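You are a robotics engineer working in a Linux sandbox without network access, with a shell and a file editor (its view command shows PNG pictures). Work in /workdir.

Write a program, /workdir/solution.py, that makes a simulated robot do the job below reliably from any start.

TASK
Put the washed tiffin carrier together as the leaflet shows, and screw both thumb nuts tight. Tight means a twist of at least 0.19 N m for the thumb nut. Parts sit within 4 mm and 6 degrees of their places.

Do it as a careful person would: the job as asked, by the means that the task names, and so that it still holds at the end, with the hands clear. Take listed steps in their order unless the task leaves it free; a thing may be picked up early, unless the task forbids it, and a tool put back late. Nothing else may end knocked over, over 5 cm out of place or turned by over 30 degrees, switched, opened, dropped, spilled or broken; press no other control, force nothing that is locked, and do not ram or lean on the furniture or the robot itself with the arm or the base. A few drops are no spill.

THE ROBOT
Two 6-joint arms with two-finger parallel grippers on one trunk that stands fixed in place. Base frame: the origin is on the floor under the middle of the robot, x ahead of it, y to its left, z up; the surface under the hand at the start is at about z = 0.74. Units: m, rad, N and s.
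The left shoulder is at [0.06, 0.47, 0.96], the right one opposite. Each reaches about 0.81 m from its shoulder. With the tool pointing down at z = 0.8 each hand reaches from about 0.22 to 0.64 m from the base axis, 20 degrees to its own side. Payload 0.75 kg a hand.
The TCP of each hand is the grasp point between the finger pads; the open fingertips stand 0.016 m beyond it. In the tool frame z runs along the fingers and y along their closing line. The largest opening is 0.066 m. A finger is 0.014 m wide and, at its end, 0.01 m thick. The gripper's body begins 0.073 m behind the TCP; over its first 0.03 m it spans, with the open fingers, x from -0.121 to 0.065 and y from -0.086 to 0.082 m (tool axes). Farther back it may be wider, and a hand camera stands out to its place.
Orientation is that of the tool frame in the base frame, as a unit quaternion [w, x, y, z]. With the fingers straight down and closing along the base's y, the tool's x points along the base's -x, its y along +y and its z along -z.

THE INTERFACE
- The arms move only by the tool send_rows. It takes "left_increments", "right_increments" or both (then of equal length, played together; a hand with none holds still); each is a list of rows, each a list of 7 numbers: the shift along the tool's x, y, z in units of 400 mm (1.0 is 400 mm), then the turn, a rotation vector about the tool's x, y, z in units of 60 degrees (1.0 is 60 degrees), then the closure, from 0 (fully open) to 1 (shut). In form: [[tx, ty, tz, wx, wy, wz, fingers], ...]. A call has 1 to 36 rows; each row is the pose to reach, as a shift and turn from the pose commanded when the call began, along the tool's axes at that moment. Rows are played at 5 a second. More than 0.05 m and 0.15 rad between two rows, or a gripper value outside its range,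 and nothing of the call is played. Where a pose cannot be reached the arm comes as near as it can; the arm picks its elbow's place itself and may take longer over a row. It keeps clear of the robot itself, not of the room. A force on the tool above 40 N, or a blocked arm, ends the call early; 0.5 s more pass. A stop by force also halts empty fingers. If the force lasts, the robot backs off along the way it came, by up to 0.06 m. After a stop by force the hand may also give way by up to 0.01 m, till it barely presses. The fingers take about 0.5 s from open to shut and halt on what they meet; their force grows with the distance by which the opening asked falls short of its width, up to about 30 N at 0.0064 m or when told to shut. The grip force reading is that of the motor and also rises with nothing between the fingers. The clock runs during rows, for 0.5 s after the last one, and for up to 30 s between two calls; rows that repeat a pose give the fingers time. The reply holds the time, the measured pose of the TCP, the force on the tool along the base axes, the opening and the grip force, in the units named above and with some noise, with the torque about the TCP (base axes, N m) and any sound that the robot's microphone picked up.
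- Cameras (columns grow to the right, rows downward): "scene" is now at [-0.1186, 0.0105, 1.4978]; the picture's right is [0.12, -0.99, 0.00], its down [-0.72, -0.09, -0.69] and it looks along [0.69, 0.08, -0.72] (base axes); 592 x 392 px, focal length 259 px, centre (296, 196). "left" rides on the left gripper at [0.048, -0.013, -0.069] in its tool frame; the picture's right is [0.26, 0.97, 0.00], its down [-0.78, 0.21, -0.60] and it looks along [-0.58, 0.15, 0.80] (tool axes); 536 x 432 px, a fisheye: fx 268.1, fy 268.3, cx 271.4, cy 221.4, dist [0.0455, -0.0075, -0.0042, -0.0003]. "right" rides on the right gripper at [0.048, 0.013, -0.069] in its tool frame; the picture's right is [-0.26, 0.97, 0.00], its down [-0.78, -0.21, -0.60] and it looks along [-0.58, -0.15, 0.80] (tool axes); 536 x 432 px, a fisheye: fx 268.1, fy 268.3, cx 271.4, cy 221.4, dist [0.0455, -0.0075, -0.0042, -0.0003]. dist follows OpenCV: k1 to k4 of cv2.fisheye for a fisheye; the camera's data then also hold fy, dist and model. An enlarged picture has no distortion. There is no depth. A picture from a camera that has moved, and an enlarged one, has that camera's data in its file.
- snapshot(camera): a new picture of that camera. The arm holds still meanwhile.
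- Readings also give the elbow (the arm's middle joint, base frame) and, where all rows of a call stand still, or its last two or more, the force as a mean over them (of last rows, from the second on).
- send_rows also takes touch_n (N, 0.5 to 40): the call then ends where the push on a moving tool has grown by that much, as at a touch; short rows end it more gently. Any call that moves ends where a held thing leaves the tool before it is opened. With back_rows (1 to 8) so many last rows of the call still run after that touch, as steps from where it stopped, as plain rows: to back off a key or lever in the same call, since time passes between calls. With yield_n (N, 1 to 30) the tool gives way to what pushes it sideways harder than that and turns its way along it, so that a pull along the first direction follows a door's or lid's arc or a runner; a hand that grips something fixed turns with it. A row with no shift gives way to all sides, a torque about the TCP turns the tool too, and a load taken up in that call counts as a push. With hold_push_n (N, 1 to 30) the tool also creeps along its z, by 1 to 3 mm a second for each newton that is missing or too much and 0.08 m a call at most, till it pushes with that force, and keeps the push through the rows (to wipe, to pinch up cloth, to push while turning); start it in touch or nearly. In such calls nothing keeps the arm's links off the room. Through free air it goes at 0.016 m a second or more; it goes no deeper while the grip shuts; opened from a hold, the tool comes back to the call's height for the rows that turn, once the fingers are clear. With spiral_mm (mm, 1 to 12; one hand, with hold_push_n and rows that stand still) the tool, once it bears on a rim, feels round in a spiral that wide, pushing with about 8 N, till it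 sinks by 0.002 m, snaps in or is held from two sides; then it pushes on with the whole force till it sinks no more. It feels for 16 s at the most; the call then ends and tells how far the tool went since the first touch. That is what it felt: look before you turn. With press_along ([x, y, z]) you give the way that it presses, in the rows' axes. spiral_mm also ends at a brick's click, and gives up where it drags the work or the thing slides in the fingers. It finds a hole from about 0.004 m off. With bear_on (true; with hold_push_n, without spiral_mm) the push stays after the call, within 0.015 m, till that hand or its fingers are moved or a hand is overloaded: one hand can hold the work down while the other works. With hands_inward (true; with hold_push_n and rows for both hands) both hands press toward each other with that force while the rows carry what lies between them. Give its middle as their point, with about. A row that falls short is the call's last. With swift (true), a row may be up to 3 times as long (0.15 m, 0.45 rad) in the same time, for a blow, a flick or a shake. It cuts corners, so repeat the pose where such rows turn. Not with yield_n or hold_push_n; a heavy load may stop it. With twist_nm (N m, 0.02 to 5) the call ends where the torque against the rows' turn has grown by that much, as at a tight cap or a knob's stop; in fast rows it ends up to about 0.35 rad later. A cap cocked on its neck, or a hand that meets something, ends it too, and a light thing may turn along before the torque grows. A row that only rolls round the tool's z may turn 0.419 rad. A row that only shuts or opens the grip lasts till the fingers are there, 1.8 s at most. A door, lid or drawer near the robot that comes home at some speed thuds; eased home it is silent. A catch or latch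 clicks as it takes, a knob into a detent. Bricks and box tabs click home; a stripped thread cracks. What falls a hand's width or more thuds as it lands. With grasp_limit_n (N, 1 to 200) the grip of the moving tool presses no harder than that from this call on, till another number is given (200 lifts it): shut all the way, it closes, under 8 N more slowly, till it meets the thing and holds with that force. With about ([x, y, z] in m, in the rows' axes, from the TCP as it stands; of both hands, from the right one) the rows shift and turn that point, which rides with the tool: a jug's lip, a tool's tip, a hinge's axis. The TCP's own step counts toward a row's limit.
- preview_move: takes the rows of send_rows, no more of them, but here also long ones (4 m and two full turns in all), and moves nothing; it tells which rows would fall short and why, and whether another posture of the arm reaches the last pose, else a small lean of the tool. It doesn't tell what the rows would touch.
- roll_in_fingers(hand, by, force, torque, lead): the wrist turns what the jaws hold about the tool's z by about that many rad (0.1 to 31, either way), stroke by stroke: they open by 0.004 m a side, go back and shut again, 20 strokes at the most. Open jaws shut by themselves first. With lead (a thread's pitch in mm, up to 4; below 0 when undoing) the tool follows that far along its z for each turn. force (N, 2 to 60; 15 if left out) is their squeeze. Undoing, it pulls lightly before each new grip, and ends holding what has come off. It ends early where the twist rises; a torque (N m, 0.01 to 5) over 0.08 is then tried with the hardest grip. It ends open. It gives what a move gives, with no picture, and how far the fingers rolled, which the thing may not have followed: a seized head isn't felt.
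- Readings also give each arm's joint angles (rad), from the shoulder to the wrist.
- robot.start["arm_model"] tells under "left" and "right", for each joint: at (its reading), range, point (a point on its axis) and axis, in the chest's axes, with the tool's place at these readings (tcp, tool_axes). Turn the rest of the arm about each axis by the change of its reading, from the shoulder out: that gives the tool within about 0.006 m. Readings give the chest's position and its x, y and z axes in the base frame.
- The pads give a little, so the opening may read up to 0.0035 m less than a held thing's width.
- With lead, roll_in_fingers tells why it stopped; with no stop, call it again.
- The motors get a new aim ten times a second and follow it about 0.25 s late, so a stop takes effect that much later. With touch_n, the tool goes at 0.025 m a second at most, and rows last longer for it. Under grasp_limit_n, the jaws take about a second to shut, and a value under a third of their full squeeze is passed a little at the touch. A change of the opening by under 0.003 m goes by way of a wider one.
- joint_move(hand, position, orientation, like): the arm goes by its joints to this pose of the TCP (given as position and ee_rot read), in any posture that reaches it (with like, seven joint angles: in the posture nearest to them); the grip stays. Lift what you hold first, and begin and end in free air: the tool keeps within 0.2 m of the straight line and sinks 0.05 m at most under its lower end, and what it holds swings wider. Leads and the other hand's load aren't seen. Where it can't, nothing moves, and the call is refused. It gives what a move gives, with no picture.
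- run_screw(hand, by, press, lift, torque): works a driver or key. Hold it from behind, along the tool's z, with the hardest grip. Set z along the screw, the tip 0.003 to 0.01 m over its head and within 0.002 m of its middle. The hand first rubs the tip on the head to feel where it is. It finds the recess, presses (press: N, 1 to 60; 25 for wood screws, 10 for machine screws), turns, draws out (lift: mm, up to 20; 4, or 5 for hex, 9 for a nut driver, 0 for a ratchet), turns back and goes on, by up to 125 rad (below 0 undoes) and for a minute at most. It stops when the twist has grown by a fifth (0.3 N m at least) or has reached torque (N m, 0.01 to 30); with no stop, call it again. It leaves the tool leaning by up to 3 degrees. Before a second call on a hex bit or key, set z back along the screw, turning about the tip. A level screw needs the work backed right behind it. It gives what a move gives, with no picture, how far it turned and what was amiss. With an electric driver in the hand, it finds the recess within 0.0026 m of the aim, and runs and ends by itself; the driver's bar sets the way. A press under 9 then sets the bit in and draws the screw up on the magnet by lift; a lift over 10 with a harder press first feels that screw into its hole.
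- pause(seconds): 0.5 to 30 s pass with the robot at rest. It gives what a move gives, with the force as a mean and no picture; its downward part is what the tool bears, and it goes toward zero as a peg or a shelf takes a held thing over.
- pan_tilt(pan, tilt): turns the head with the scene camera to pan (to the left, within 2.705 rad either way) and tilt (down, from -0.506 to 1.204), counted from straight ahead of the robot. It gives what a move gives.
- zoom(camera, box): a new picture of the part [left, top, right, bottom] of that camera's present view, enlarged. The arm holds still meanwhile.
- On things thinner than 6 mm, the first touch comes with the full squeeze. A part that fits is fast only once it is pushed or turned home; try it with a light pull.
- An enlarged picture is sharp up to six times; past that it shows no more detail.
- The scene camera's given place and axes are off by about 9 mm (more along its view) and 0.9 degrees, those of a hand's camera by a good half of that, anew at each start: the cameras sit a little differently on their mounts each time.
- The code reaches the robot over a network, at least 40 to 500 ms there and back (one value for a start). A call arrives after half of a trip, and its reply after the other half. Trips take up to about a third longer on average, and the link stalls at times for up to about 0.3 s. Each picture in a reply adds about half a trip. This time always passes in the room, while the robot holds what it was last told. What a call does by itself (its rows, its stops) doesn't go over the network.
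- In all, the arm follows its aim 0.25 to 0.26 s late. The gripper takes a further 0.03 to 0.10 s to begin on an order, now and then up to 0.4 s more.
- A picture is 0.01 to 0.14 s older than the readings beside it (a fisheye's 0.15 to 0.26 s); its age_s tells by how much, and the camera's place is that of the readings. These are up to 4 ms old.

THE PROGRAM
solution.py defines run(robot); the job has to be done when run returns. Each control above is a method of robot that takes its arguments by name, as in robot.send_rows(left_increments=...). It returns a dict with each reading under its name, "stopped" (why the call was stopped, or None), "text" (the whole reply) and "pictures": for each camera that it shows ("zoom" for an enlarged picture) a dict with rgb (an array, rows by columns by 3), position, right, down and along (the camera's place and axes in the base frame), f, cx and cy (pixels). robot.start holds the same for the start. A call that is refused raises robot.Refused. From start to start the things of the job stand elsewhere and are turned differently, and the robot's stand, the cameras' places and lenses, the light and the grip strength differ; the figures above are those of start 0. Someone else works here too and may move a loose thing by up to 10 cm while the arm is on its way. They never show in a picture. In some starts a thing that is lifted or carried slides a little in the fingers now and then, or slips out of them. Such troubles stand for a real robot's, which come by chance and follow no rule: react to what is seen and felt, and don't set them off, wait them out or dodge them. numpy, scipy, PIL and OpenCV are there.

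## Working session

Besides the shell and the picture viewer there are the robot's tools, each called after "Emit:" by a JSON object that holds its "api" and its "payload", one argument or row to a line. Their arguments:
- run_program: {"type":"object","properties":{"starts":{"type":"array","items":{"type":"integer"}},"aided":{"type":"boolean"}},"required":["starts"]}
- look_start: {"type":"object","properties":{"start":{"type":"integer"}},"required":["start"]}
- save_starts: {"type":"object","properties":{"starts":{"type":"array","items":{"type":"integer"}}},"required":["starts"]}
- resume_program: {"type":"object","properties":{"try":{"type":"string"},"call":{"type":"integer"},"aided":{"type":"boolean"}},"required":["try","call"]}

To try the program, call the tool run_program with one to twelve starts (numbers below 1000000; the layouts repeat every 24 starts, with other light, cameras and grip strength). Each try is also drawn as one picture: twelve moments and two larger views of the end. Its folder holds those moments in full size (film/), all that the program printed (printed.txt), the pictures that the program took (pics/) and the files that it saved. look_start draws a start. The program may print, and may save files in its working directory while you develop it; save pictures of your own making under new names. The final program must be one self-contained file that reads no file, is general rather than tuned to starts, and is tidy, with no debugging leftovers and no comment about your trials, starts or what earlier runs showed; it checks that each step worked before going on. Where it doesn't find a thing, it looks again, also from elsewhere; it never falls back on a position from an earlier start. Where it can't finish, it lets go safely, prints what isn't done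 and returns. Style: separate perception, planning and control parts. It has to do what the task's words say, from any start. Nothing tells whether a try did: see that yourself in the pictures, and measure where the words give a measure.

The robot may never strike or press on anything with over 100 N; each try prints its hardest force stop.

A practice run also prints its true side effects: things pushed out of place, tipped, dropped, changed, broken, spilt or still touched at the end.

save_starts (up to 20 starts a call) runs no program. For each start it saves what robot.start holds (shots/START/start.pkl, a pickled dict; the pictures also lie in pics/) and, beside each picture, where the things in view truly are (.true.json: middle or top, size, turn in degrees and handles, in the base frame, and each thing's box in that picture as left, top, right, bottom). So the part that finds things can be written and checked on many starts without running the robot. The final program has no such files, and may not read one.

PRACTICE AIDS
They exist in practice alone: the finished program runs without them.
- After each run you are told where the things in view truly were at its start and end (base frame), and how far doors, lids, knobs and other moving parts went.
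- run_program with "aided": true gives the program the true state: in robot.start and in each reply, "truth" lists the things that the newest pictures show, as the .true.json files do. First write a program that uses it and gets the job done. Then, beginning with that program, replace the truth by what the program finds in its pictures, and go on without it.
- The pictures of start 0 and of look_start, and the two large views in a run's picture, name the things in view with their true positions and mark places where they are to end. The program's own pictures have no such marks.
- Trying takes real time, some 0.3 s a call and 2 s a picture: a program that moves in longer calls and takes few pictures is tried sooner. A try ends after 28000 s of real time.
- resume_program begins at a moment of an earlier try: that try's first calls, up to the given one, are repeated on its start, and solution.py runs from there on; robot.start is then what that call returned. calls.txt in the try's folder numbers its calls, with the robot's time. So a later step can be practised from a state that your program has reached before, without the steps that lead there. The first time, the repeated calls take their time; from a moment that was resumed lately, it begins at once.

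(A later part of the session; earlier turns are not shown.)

View /workdir/tmp/m.png

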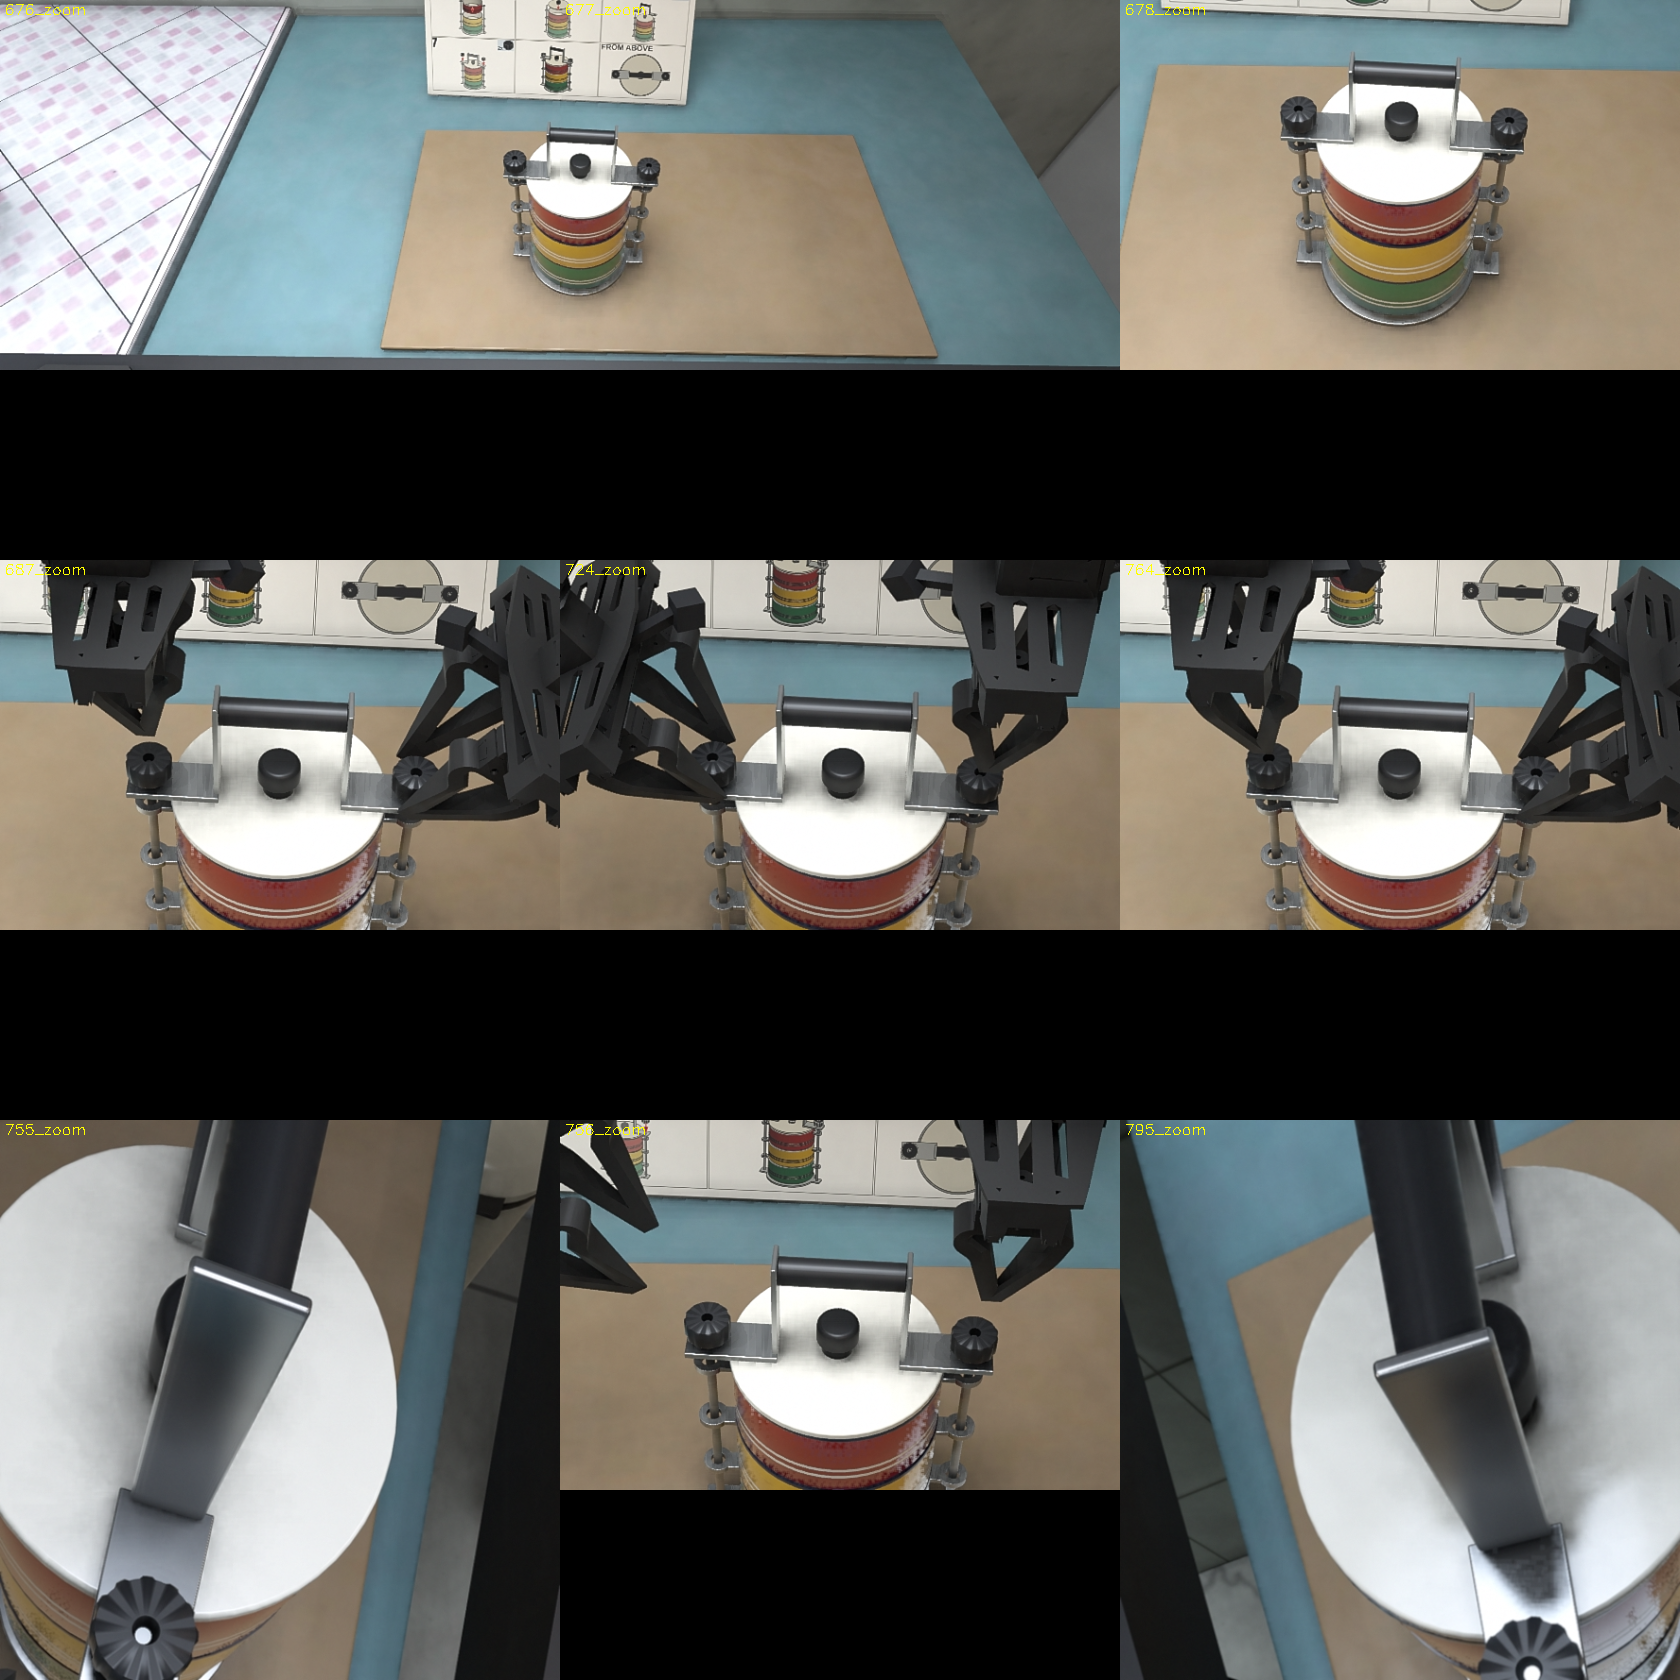

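```bash
cd /workdir; cat dev/p6_scene.py dev/p7_eyes.py
```

```text
from p3_parts import *  #DEV
from contextlib import contextmanager
from itertools import permutations

# ======================================================================================
# Perception 3: what lies where. The scene camera, set level by the board, gives the frame
# in which everything is placed.
# ======================================================================================


class Part(Node):
    """One part of the carrier; its pose is None until it has been found."""

    def __init__(self, kind):
        super().__init__(None, kind.shape)
        self.kind, self.name, self.colour = kind, kind.name, None
        self.seat, self.seated = None, False        # its place in the frame's axes, and whether it is there
        self.twists = []                            # that a nut has stood up to, each time it was tightened

    def lose(self):
        """Forgets where the part is."""
        self.pose, self.seated, self.twists = None, False, []

    def belief(self, shift, turn):
        """As spread; a round part keeps its turn about its own axis, which no picture shows."""
        spin = np.r_[0, 0, 0, self.pose[:3, 2]] * self.kind.round / (0.1 * DEG)
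        return spread(shift, turn) + np.outer(spin, spin)


class Scene:
    def __init__(self):
        self.trunk = Node(pose(), trunk_shape())
        self.board, self.leaflet = Node(None, board_shape()), Node(None, leaflet_shape())
        self.frame, self.lid, self.handle = Part(FRAME), Part(LID), Part(HANDLE)
        self.tins, self.nuts = [Part(TIN) for _ in range(3)], [Part(NUT) for _ in range(2)]
        self.parts = [*self.tins, self.lid, self.frame, self.handle, *self.nuts]

    def solids(self, *left_out):
        return [node for node in (self.trunk, self.leaflet, *self.parts) if node.pose is not None and node not in left_out]

    def board_margin(self, points):
        """How far inside the board's rim the points lie."""
        return (BOARD_SIZE[:2] / 2 - np.abs(apply(inverse(self.board.pose), points)[..., :2])).min(-1)

    def table_margin(self, points):
        """How far inside that part of the table the points lie which is sure to be there, going by the board."""
        return (BOARD_SIZE[:2] / 2 + (0, 0.2) - np.abs(apply(inverse(self.board.pose), points)[..., :2])).min(-1)

    def level(self, points, margin=0.0):
        """The height of the board or the table under the points."""
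        return TABLE_TOP + BOARD_SIZE[2] * (self.board_margin(points) > -margin)

    def headroom(self, points):
        """How far the points stay above the board and the table."""
        return (points[..., 2] - self.level(points, 2 * MM)).min(-1)

    def set_order(self, tins):
        """Gives each part its seat, with the tins in this order from the bottom up."""
        self.tins = tins
        for layer, part in enumerate([*tins, self.lid]):
            part.seat = pose(EZ * (BASE_TOP + layer * TIN_PITCH))
        self.handle.seat = shifted(self.lid.seat, EZ * 10 * MM)

    def sequence(self):
        return [*self.tins, self.lid, self.handle, *self.nuts]

    @contextmanager
    def foreseen(self, station, part):
        """For a while sets the scene as it will be at the part's turn, with the frame at the station."""
        present, sequence = {other: other.pose for other in self.parts}, self.sequence()
        self.frame.pose = station
        for earlier in sequence[:sequence.index(part)]:
            if earlier.kind is not NUT:
                earlier.pose = station @ earlier.seat
        try:
            yield
        finally:
            for other, place in present.items():
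                other.pose = place

    def work_area(self):
        reach = BOARD_SIZE[:2] / 2 + 0.11
        return np.maximum(self.board.pose[:2, 3] - reach, (TRUNK_FRONT, -1)), self.board.pose[:2, 3] + reach

    def follow_frame(self):
        """Puts the seated parts where the frame now stands."""
        for part in self.parts:
            if part.seated:
                part.pose = self.frame.pose @ part.seat

    def on_rim(self, part):
        """Whether the part may be propped on the board's rim."""
        margins = self.board_margin(apply(part.pose, part.shape.skin))
        return margins.min() < 4 * MM and margins.max() > -4 * MM and self.board_margin(part.pose[:3, 3]) < 0.015

    def resting_belief(self, part, shift=0.02):
        rise, tilt = (5 * MM, 0.5 * BOARD_SIZE[2] / part.shape.radius) if self.on_rim(part) else (1 * MM, 0)
        return part.belief((shift, shift, rise), np.array([1, 1, 20]) * DEG + tilt)

    def off_seat(self, part):
        """How far the part is from its seat, in the frame's axes, apart from turns that leave it the same."""
        off = inverse(self.frame.pose @ part.seat) @ part.pose
        return off[:3, 3], max(tilt_of(off), 0 if part.kind.round else abs(wrap(yaw_of(off), np.pi)))

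    def over_frame(self, place):
        if self.frame.pose is None:
            return False
        x, y, z = apply(inverse(self.frame.pose), place[:3, 3])
        return np.hypot(x, y) < ROD_X + 0.01 and z > BASE_TOP / 2

    def sits_right(self, part):
        shift, turn = self.off_seat(part)
        return norm(shift) < 3.5 * MM and turn < (12 if part.kind is NUT else 4) * DEG

    def overlaps(self, part):
        """Whether the part, as placed, would run through something else."""
        middle = apply(part.pose, part.shape.skin.mean(0))
        return any(clearance(part, other) < -3 * MM or
                   (isinstance(other, Part) and norm((other.pose[:3, 3] - middle)[:2]) < 0.6 * other.shape.radius
                    and other.kind in (TIN, LID, NUT))
                   for other in self.solids(part))


def seat_play(part):
    """How firmly a seated part keeps its place in the frame."""
    return spread(mm(0.4, 0.4, 2) if part.kind is NUT else 1.2 * MM, np.array([1.5, 1.5, 1]) * DEG)


def clearance(a, b):
    """The gap between two things, or some lower bound of it if they are far apart."""
    far = norm(a.pose[:3, 3] - b.pose[:3, 3]) - a.shape.radius - b.shape.radius
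    return far if far > 0.03 else a.shape.distance(apply(inverse(a.pose) @ b.pose, b.shape.skin))


SLACK = 2       # pixels by which an edge may be off in a coarse search


def spots_between(low, high, step):
    counts = np.ceil((np.array(high) - low) / step).astype(int)
    x, y = (low[k] + (np.arange(counts[k]) + 0.5) / counts[k] * (high[k] - low[k]) for k in (0, 1))
    return grid(x, y, 0, 0, 0, 0)[:, :3]


def sweep(view, shape, stances, spots, cell, slack):
    """Slides the shape's outline round each spot in each stance; returns (score, stance, spot), the best first."""
    found, middle = [], shape.skin.mean(0)
    for spot in spots:
        if not view.busy(spot, 0.55 * cell + shape.radius, slack):
            continue
        offsets = grid(*[span(0.55 * cell, slack / view.scale(spot))] * 2, 0, 0, 0, 0)[:, :3]
        centre = spot + EZ * middle[2]
        shifts = view.project(centre + offsets) - view.project(centre)
        for stance in stances:
            thing = Node(shifted(stance, spot), shape)
            outline = Outline(view, thing, (), gap=view.scale(spot) * min(shape.radius / 8, 0.02), margin=-60)
            if len(outline) > 12:
                scores = outline.slid(shifts, slack)
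                found.append((scores.max(), stance, spot + offsets[scores.argmax()]))
    return sorted(found, key=lambda entry: -entry[0])


def support(views, thing, screens):
    """The share of the thing's outlines that the pictures bear out, and how much of them there is to see."""
    outlines = [Outline(view, thing, screens) for view in views]
    seen = sum(len(outline) for outline in outlines)
    return sum(outline.support() * len(outline) for outline in outlines) / max(seen, 1), seen


def in_sight(view, thing, screens):
    """Whether most of what the thing would show lies in the picture and is not hidden."""
    return len(Outline(view, thing, screens)) > 0.7 * len(Outline(view, thing, (), margin=-1000))


def best_fit(views, thing, starts, belief, screens, reaches=(8, 4, 2)):
    """Fits the thing from each of the starts, with the belief that belief(thing) gives; it stays where it fits best."""
    fits = []
    for start in starts:
        thing.pose = start
        adjust(views, [thing], {thing: belief(thing)}, screens, reaches)
        fits.append((support(views, thing, screens)[0], thing.pose))
    thing.pose = max(fits, key=lambda entry: entry[0])[1]


def refit(views, part, belief, screens):
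    """Searches round the pose of a part that may have slid or turned, and moves it only if that fits better."""
    starts = [part.pose]
    likeliest_step(views, [part], part, np.linalg.inv(belief), screens)
    starts.append(part.pose)
    if part.kind is TIN:
        part.pose = starts[0]
        best_step(views, [part], part, np.outer(span(8 * DEG, 0.5 * DEG), np.r_[0, 0, 0, part.pose[:3, 2]]), 3, screens)
        starts[0] = part.pose
    best_fit(views, part, starts, lambda _: belief, screens, (6, 2))


def nut_attitudes(scene, view, nut):
    """The poses in which a nut may lie and still show in the same place."""
    middle = EZ * 10 * MM
    stances, pixel = NUT.stances(45 * DEG), view.project(apply(nut.pose, middle))
    heights = stances[:, 2] @ np.r_[middle, 1] + scene.level(nut.pose[:3, 3])
    if scene.on_rim(nut):
        leans = grid((20 * DEG, 65 * DEG), 0, np.arange(8) * 45 * DEG, 0, 0, 0)[:, :3]
        stances = np.r_[stances, pose(rotation=rot(leans * EZ) @ rot(leans * EX))]
        heights = np.r_[heights, np.full(len(leans), TABLE_TOP + 18 * MM)]
    return [pose(view.on_level(pixel, height) - stance[:3, :3] @ middle, stance[:3, :3]) for stance, height in zip(stances, heights)]


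def plain_attitude(scene, view, place):
    """A nut's pose, stood upright on the board or the table if it nearly is, and otherwise spun so that its x axis is level."""
    axis, middle = place[:3, 2], EZ * NUT_MIDDLE
    if tilt_of(place) > 11 * DEG:
        return pose(place[:3, 3], axes_from(cross(axis, unit(cross(EZ, axis))), axis))
    standing_on = lambda height: view.on_level(view.project(apply(place, middle)), height + NUT_MIDDLE) - middle
    return pose(standing_on(scene.level(standing_on(TABLE_TOP + BOARD_SIZE[2]), 7 * MM)))


def settle(scene, views, part, screens):
    """Fits a part that is known within a centimetre or so; returns how well it fits."""
    scale = min(view.scale(part.pose[:3, 3]) for view in views)
    if part.kind in (TIN, FRAME):
        adjust(views, [part], {part: spread((0.01, 0.01, 1e-4), 1e-3)}, screens, reaches=(8 * MM * scale, 3 * MM * scale))
        best_step(views, [part], part, grid(span(2 * MM, 2 * MM), span(2 * MM, 2 * MM), 0, 0, 0, span(90 * DEG, DEG)), 2, screens)
    turns = span(9 * DEG, 1.5 * DEG) if part.kind is HANDLE else 0
    best_step(views, [part], part, grid(span(9 * MM, 1.5 * MM), span(9 * MM, 1.5 * MM), 0, 0, 0, turns), 2, screens)
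    starts = nut_attitudes(scene, views[0], part) if part.kind is NUT and scale > 1500 else [part.pose]
    best_fit(views, part, starts, scene.resting_belief, screens, (max(5, 2.5 * MM * scale), 3, 2))
    fit, seen = support(views, part, screens)
    if part.kind is NUT:
        part.pose = plain_attitude(scene, views[0], part.pose)
    return fit * min(1.0, seen / (0.6 * support(views, part, ())[1] + 1))


def likely_places(scene, view, kind, area, screens, count):
    """Up to count poses, the best first, in which the picture may show a part of this kind."""
    cell = min(0.1, 0.25 * (view.eye[2] - TABLE_TOP))
    spots = spots_between(*area, cell)
    spots[:, 2] = scene.level(spots)
    stances = kind.stances(12 * DEG if kind is HANDLE else 45 * DEG if kind is NUT else np.pi)
    found, tried, fits = sweep(view, kind.mark, stances, spots, cell, SLACK), [], []
    for score, stance, spot in found:
        if score < max(0.3, 0.5 * found[0][0]) or len(fits) == count:
            break
        if any(norm(spot - other) < 0.02 and (kind is NUT or abs(tilt - tilt_of(stance)) < 0.1) for other, tilt in tried):
            continue
        tried.append((spot, tilt_of(stance)))
        part = Part(kind)
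        part.pose = shifted(stance, view.on_level(view.project(spot), scene.level(spot)))
        if not scene.overlaps(part):
            fits.append((settle(scene, [view], part, screens), part.pose))
    print('   likely', kind.name, [(round(f, 2), round(tilt_of(p) / DEG)) for f, p in fits])  #DEV
    return [place for fit, place in sorted(fits, key=lambda entry: -entry[0]) if fit > 0.4]


def rough_board(view):
    """The board's pose, from where the colour that prevails in front of the robot is densest."""
    step, top = 0.01, TABLE_TOP + BOARD_SIZE[2]
    points = np.stack([*np.mgrid[0.05:0.95:step, -0.7:0.7:step], np.full((90, 140), top)], -1)
    tints = chroma(view.colours(view.project(points)))
    central = tints[(np.abs(points[..., :2] - (0.45, -0.04)) < (0.1, 0.2)).all(-1)]
    alike = np.abs(tints - np.median(central.real) - 1j * np.median(central.imag)) < 0.1
    density = cv2.blur(alike.astype(np.float32), tuple(int(n) for n in BOARD_SIZE[1::-1] / step))
    return pose(points[density > 0.99 * density.max()].mean(0))


def place_trunk(view, trunk):
    """Fits the robot's trunk to the nearest long edge that runs across the picture."""
    steps = grid(span(0.04, MM), 0, 0, 0, 0, span(2 * DEG, 0.25 * DEG))
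    scores = Outline(view, trunk, ()).scores(inverse(view.camera.pose) @ nudged(pose(), steps), 0)
    if scores.max() > 0.35:
        trunk.pose = nudged(pose(), steps[np.argmax(np.minimum(scores, 0.35) - steps[:, 0])])
        adjust([view], [trunk], {trunk: spread((0.01, 1e-4, 1e-4), (1e-4, 1e-4, 0.03))}, reaches=(3, 2))


def wall_colour(view, tin, screens):
    """The colour of the tin's outside."""
    facing = np.arctan2(*(view.eye - tin.pose[:3, 3])[1::-1])
    points = np.array([tin.pose[:3, 3] + 61 * MM * heading(facing + turn) + EZ * height
                       for turn in span(1.1, 0.05) for height in mm(12, 30, 35, 40)])
    return np.median(view.colours(view.project(points[~hidden_by(screens, view.eye, points)])), axis=0)


def chroma(colours):
    """Colours as complex numbers: the angle is the hue and the length the saturation."""
    return colours @ np.exp(2j * np.pi / 3 * np.arange(3)) / (colours.max(-1) + 5)


def hue_gap(part, other):
    return 0.0 if part.colour is None else abs(np.angle(chroma(part.colour) / chroma(other.colour)))


def stacking_order(view, leaflet, tins):
    """The tins from the bottom up, by which colour is drawn right above which on the leaflet."""
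    low_left, low_right, _, high_left = apply(leaflet.pose, LEAFLET_FACE)
    up, across = np.mgrid[0.02:0.98:300j, 0.02:0.98:420j][..., None]
    colours = view.colours(view.project(low_left + up * (high_left - low_left) + across * (low_right - low_left)))
    white_balance = 200 / np.median(colours, axis=(0, 1))
    drawn, real = chroma(colours * white_balance), chroma(np.array([tin.colour for tin in tins]) * white_balance)
    misses = np.abs(np.angle(drawn[..., None] / real))
    vivid = (np.abs(drawn) > 0.17) & (misses.min(-1) < 35 * DEG)
    patches = [cv2.erode((vivid & (misses.argmin(-1) == k)).astype(np.uint8), np.ones((2, 5))) for k in range(len(tins))]
    above = lambda low, high: sum(int((patches[low][:-rise] & patches[high][rise:]).sum()) for rise in range(2, 10))
    votes = {order: min(above(*pair) for pair in zip(order, order[1:])) for order in permutations(range(len(tins)))}
    best, second = sorted(votes, key=votes.get, reverse=True)[:2]
    print('votes', votes[best], votes[second])  #DEV
    return [tins[k] for k in best] if votes[best] > 2 * votes[second] + 20 else None
from p5_arm import *  #DEV
from p6_scene import *  #DEV

# ======================================================================================
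# Perception 4: taking pictures, and keeping the scene and the arms' true places up to date.
# ======================================================================================

import devtools as DEV  #DEV
GOOD_FIT = 0.58         # the least support of a part that is there


class Eyes:
    def __init__(self, link, scene, arms):
        self.link, self.scene, self.arms = link, scene, arms
        self.whole = None

    def _with_arms(self, view, *left_out):
        view.screens = view.screens + [node for arm in self.arms if arm not in left_out for node in arm.solids()]
        return view

    def _snapshot(self, name, camera=None):
        return View(self.link.call("snapshot", camera=name)["pictures"][name], camera, name)

    def face_table(self, pan):
        self.link.call("pan_tilt", pan=pan, tilt=0.85)
        self.whole = self._snapshot("scene")

    def _zoom(self, camera, box):
        return self.link.call("zoom", camera=camera, box=[float(edge) for edge in box])["pictures"]["zoom"]

    def close_up(self, things, wide=None):
        """An enlarged picture of the things, from the head or from the hand that took the wide picture."""
        wide = wide or self.whole
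        pixels = wide.project(np.concatenate([apply(thing.pose, thing.shape.skin) for thing in things]))
        half = wide.size / 2 * np.clip(((np.ptp(pixels, axis=0) * 1.1 + 14) / wide.size).max(), 1 / 6 if wide is self.whole else 1 / 3, 1)
        middle = np.clip((pixels.min(0) + pixels.max(0)) / 2, half, wide.size - half)
        view = View(self._zoom(wide.name, np.r_[middle - half, middle + half]), wide.camera)
        view.screens = wide.screens
        return self._with_arms(view) if wide is self.whole else view

    def overview(self):
        """Two enlarged pictures side by side, which together show the table."""
        width, height = self.whole.size / 3
        bottom = np.clip(self.whole.project(apply(self.scene.trunk.pose, (TRUNK_FRONT, 0, TRUNK_TOP)))[1] + 4, height, 3 * height)
        boxes = [np.array([left, bottom - height, left + width, bottom]) for left in (0.5 * width, 1.5 * width)]
        tiles = [self._zoom("scene", box) for box in boxes]
        gains = [self.whole.rgb[top:low, left:right].mean((0, 1)) / tile["rgb"].mean((0, 1))
                 for tile, (left, top, right, low) in zip(tiles, np.round(boxes).astype(int))]
        joined = np.hstack([tile["rgb"] * gain for tile, gain in zip(tiles, gains)])
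        return self._with_arms(View(dict(tiles[0], rgb=joined), self.whole.camera))

    def find_furniture(self, overview):
        """Finds the board, sets the scene camera level by it and by the parts on it, and finds the leaflet."""
        scene, board, leaflet = self.scene, self.scene.board, self.scene.leaflet
        large = [*scene.tins, scene.lid, scene.frame]
        board.pose = rough_board(self.whole)
        place_trunk(self.whole, scene.trunk)
        best_step([self.whole], [board], board, grid(*[span(0.03, 0.005)] * 2, 0, 0, 0, span(12 * DEG, DEG)), 2, [scene.trunk])
        self.level_camera(overview, [], (12, 8, 5, 3, 2))
        self.search(overview, large, scene.work_area())
        self.level_camera(overview, [part for part in large if part.pose is not None and scene.board_margin(part.pose[:3, 3]) > 0.02],
                          (8, 5, 3, 2))
        spots = spots_between((0.6, -0.5), (1.0, 0.5), 0.1) + EZ * TABLE_TOP
        stances = about_z(span(12 * DEG, 3 * DEG))
        leaflet.pose = shifted(*sweep(self.whole, leaflet.shape, stances, spots, 0.1, 2)[0][1:])
        adjust([self.whole], [leaflet], {leaflet: spread((0.05, 0.05, MM), (0.003, 0.003, 0.1))}, reaches=(5, 3, 2))
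        return min(support([overview], board, scene.solids())[0], support([self.whole], leaflet, [])[0])

    def level_camera(self, view, parts, reaches):
        """Moves the scene camera till the board, and these parts on it, lie flat at the board's height."""
        things, trunk = [self.scene.board, *parts], self.scene.trunk
        beliefs = {thing: spread((0.05, 0.05, 1e-4), (1e-4, 1e-4, 0.1)) for thing in things}
        flat = {thing: upright(*thing.pose[:2, 3], TABLE_TOP + BOARD_SIZE[2], yaw_of(thing.pose)) for thing in things}
        fringe = Rider(view.camera, inverse(view.camera.pose) @ shifted(trunk.pose, EX * 5 * MM), trunk.shape)
        adjust([view], things, {**beliefs, view.camera: spread(0.009, DEG)}, [fringe], reaches, {**flat, view.camera: view.given})
        place_trunk(self.whole, trunk)

    def search(self, view, parts, area):
        """Looks for the parts in one picture, and checks each likely place in a close-up."""
        scene, wide = self.scene, view if view.name else None
        for part in parts:
            part.pose = None
        for screen in scene.solids() + view.screens:
            view.blank(screen, SLACK)
        for kind in dict.fromkeys(part.kind for part in parts):
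            wanted, found = [part for part in parts if part.kind is kind], Part(kind)
            for found.pose in likely_places(scene, view, kind, area, scene.solids(), len(wanted) + 3):
                if not wanted or scene.overlaps(found):
                    continue
                near = self.close_up([found], wide)
                fit = settle(scene, [near], found, scene.solids())
                print(f'  {kind.name} sweep 0.00 fit {fit:.2f}', found.pose[:3, 3].round(3), round(tilt_of(found.pose) / DEG))  #DEV
                DEV.show(near, [found], scene.solids(), 'found')  #DEV
                if fit > GOOD_FIT:
                    found.colour = wall_colour(near, found, scene.solids()) if kind is TIN else None
                    part = min(wanted, key=lambda part: hue_gap(part, found))
                    part.pose, part.colour = found.pose, found.colour
                    wanted.remove(part)
                    view.blank(part, SLACK)

    def hand_view(self, arm):
        """A picture from the hand, with its camera placed as the arm believes."""
        view = self._snapshot(arm.name, Node(arm.pose @ arm.mount))
        own_hand = hand_shape(round(arm.opening / MM), arm.side, camera=False)
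        view.screens.append(Rider(view.camera, inverse(arm.mount), own_hand))
        return self._with_arms(view, arm)

    def examine(self, arm, part):
        """Places a part as the hand before it sees it, seeking round about if need be; tells whether it was found."""
        spot = part.pose[:2, 3]
        found = self.observe([arm], [part])[0] > GOOD_FIT
        if part.kind is NUT:
            near = self.close_up([part], self.hand_view(arm))
            fit = settle(self.scene, [near], part, self.scene.solids(part))
            DEV.log('nut', '%.2f' % fit, part.pose[:3, 3].round(3), part.pose[:3, 2].round(2)); DEV.truth('nut', near=part.pose); DEV.show(near, [part], [], 'nut')  #DEV
            found = fit > GOOD_FIT
        if not found:
            self.search(self.hand_view(arm), [part], (spot - 0.13, spot + 0.13))
        return part.pose is not None

    def find_stack(self, overview):
        """Follows the frame, with the parts that sit in it, to where it now stands, and notes those that have gone."""
        scene = self.scene
        top = [part for part in [*scene.tins, scene.handle] if part.seated][-1]
        stack, known = [scene.frame] + [part for part in scene.parts if part.seated], scene.frame.pose
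        for reach in (0.01, 0.13):
            spot = known[:3, 3]
            stances = nudged(pose(EZ * top.seat[2, 3], scene.frame.pose[:3, :3]), grid(0, 0, 0, 0, 0, span(6 * reach, 6 * DEG)))
            spots = spots_between(spot[:2] - reach, spot[:2] + reach, 0.1) + EZ * spot[2]
            for _, stance, spot in sweep(overview, top.shape, stances, spots, min(0.1, 2 * reach), SLACK)[:1]:
                scene.frame.pose = pose(spot, stance[:3, :3])
            scene.follow_frame()
            near, ties = self.close_up(stack), {part: Rider(scene.frame, part.seat, part.shape) for part in stack[1:]}
            adjust([near], stack, {scene.frame: scene.resting_belief(scene.frame), **{part: seat_play(part) for part in ties}},
                   scene.solids(), (12, 6, 3, 2), ties)
            fit = support([near], top, scene.solids())[0]
            DEV.show(near, stack, [], 'stack'); DEV.log('stack at', scene.frame.pose[:3, 3].round(3), '%.2f' % fit)  #DEV
            if fit > GOOD_FIT:
                for nut in scene.nuts:
                    if nut.seated and in_sight(near, nut, scene.solids()) and support([near], nut, scene.solids())[0] < 0.45:
                        nut.lose()
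                return scene.follow_frame()
            scene.frame.pose = known
        scene.follow_frame()
        for part in scene.sequence()[scene.sequence().index(top):]:
            part.lose()
        raise Trouble(f"the frame was not found with its {top.name} on it")

    def find_on_frame(self, part):
        """Looks whether the part has come to rest on the frame, in its seat or where it was last seen."""
        scene = self.scene
        starts = [scene.frame.pose @ part.seat] + [part.pose] * (part.pose is not None)
        near = self.close_up([Node(start, part.shape) for start in starts])
        best_fit([near], part, starts, lambda part: part.belief(4 * MM, 5 * DEG), scene.solids(part), (12, 6, 3, 2))
        DEV.show(near, [part], scene.solids(part), 'onframe'); DEV.log('on frame', part.name, support([near], part, scene.solids(part)), scene.off_seat(part))  #DEV
        if support([near], part, scene.solids(part))[0] > GOOD_FIT + 0.1:
            part.seated = scene.sits_right(part)
        else:
            part.lose()

    def find_mount(self, arm):
        """Finds where the hand's camera sits, from how it sees the fingers."""
        view = self._snapshot(arm.name, Node(arm.given_mount))
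        fingers = Node(pose(), finger_edges(round(arm.opening / MM, 1)))
        best_step([view], [fingers], view.camera, grid(span(0.012, 0.002), span(0.012, 0.002), span(0.015, 0.003), 0, 0, 0), 3)
        adjust([view], [fingers], {view.camera: spread(0.005, 0.5 * DEG)}, reaches=(6, 3, 2), before={view.camera: arm.given_mount})
        arm.mount = view.camera.pose
        DEV.show(view, [fingers], [], 'mount')  #DEV
        DEV.log('mount', arm.name, DEV.fmt(difference(arm.mount, arm.given_mount)), support([view], fingers, [])[0])  #DEV
        return support([view], fingers, [])[0]

    def observe(self, arms, focus=(), head=False):
        """Fits the hands' cameras and the parts in focus to new pictures, and teaches the arms where they are.

        The parts in focus are left placed just as the first hand sees them. Returns how well each of them fits.
        """
        DEV.dump('observe', arms=arms, focus=focus, head=head)  #DEV
        scene, carried = self.scene, [arm.held for arm in self.arms if arm.held]
        views = [self.hand_view(arm) for arm in arms]
        views += [self.close_up(focus[:1], view) for view in views[1:]] + ([self.close_up(focus)] if head else [])
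        standing = [scene.board] + scene.solids(scene.trunk, *carried)
        before = {node: node.pose for node in standing + carried + [view.camera for view in views]}
        beliefs = {node: spread(mm(2, 2, 1), np.array([0.4, 0.4, 1]) * DEG) for node in standing}
        beliefs.update({part: scene.resting_belief(part, 5 * MM) for part in [scene.frame, *focus] if part in standing})
        for part in scene.parts:
            if part.seated:
                before[part], beliefs[part] = Rider(scene.frame, part.seat, part.shape), seat_play(part)
        for arm, view in zip(arms, views):
            to_camera = lever(view.eye - arm.pose[:3, 3])
            covariance = to_camera @ (2 * arm.error.covariance(arm.joints)) @ to_camera.T
            load = [Rider(view.camera, inverse(arm.mount) @ arm.in_hand, arm.held.shape)] if arm.held else []
            likeliest_step([view], standing, view.camera, covariance, [scene.trunk, *load])
            beliefs[view.camera] = np.linalg.inv(covariance)
            for rider in load:
                before[arm.held], arm.held.pose = rider, rider.pose
        beliefs.update({part: part.belief(3 * MM, 4 * DEG) for part in carried})
        adjust(views, standing + carried, beliefs, [scene.trunk], (6, 3), before)
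        for part in carried:
            refit(views, part, beliefs[part], scene.solids(part))
        covariances = adjust(views, standing + carried, beliefs, [scene.trunk], (3, 2)[not carried:], before)
        fits = [support(views, part, scene.solids(part))[0] for part in focus]
        for view in views: DEV.show(view, standing + carried, [scene.trunk], 'obs')  #DEV
        for arm, view in zip(arms, views):
            seen = [support([view], node, scene.solids(node)) for node in standing]
            borne_out = sum(fit * count for fit, count in seen)
            tool = view.camera.pose @ inverse(arm.mount)
            DEV.log('obs', arm.name, 'surprise', DEV.fmt(difference(tool, arm.pose)), 'fit %.2f of %d' % (borne_out / (1 + sum(c for _, c in seen)), sum(c for _, c in seen)), np.round(fits, 2))  #DEV
            if borne_out > 0.45 * sum(count for _, count in seen) + 20:
                to_tool = lever(tool[:3, 3] - view.eye)
                noise = to_tool @ covariances[view.camera] @ to_tool.T + np.linalg.inv(spread(0.5 * MM, 0.15 * DEG))
                arm.error.learn(arm.joints, difference(tool, arm.reading), noise)
        as_seen = arms[0].pose @ arms[0].mount @ inverse(views[0].camera.pose) if not carried else pose()
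        seen = [part for part, fit in zip(focus, fits) if fit > GOOD_FIT]
        seen += [scene.frame] * any(part.seated for part in seen)
        for node in sorted(standing, key=lambda node: isinstance(before[node], Rider)):
            expected = before[node]
            node.pose = as_seen @ node.pose if node in seen else expected.pose if isinstance(expected, Rider) else expected
        for arm in self.arms:
            arm.hold(arm.held)
        return fits
```

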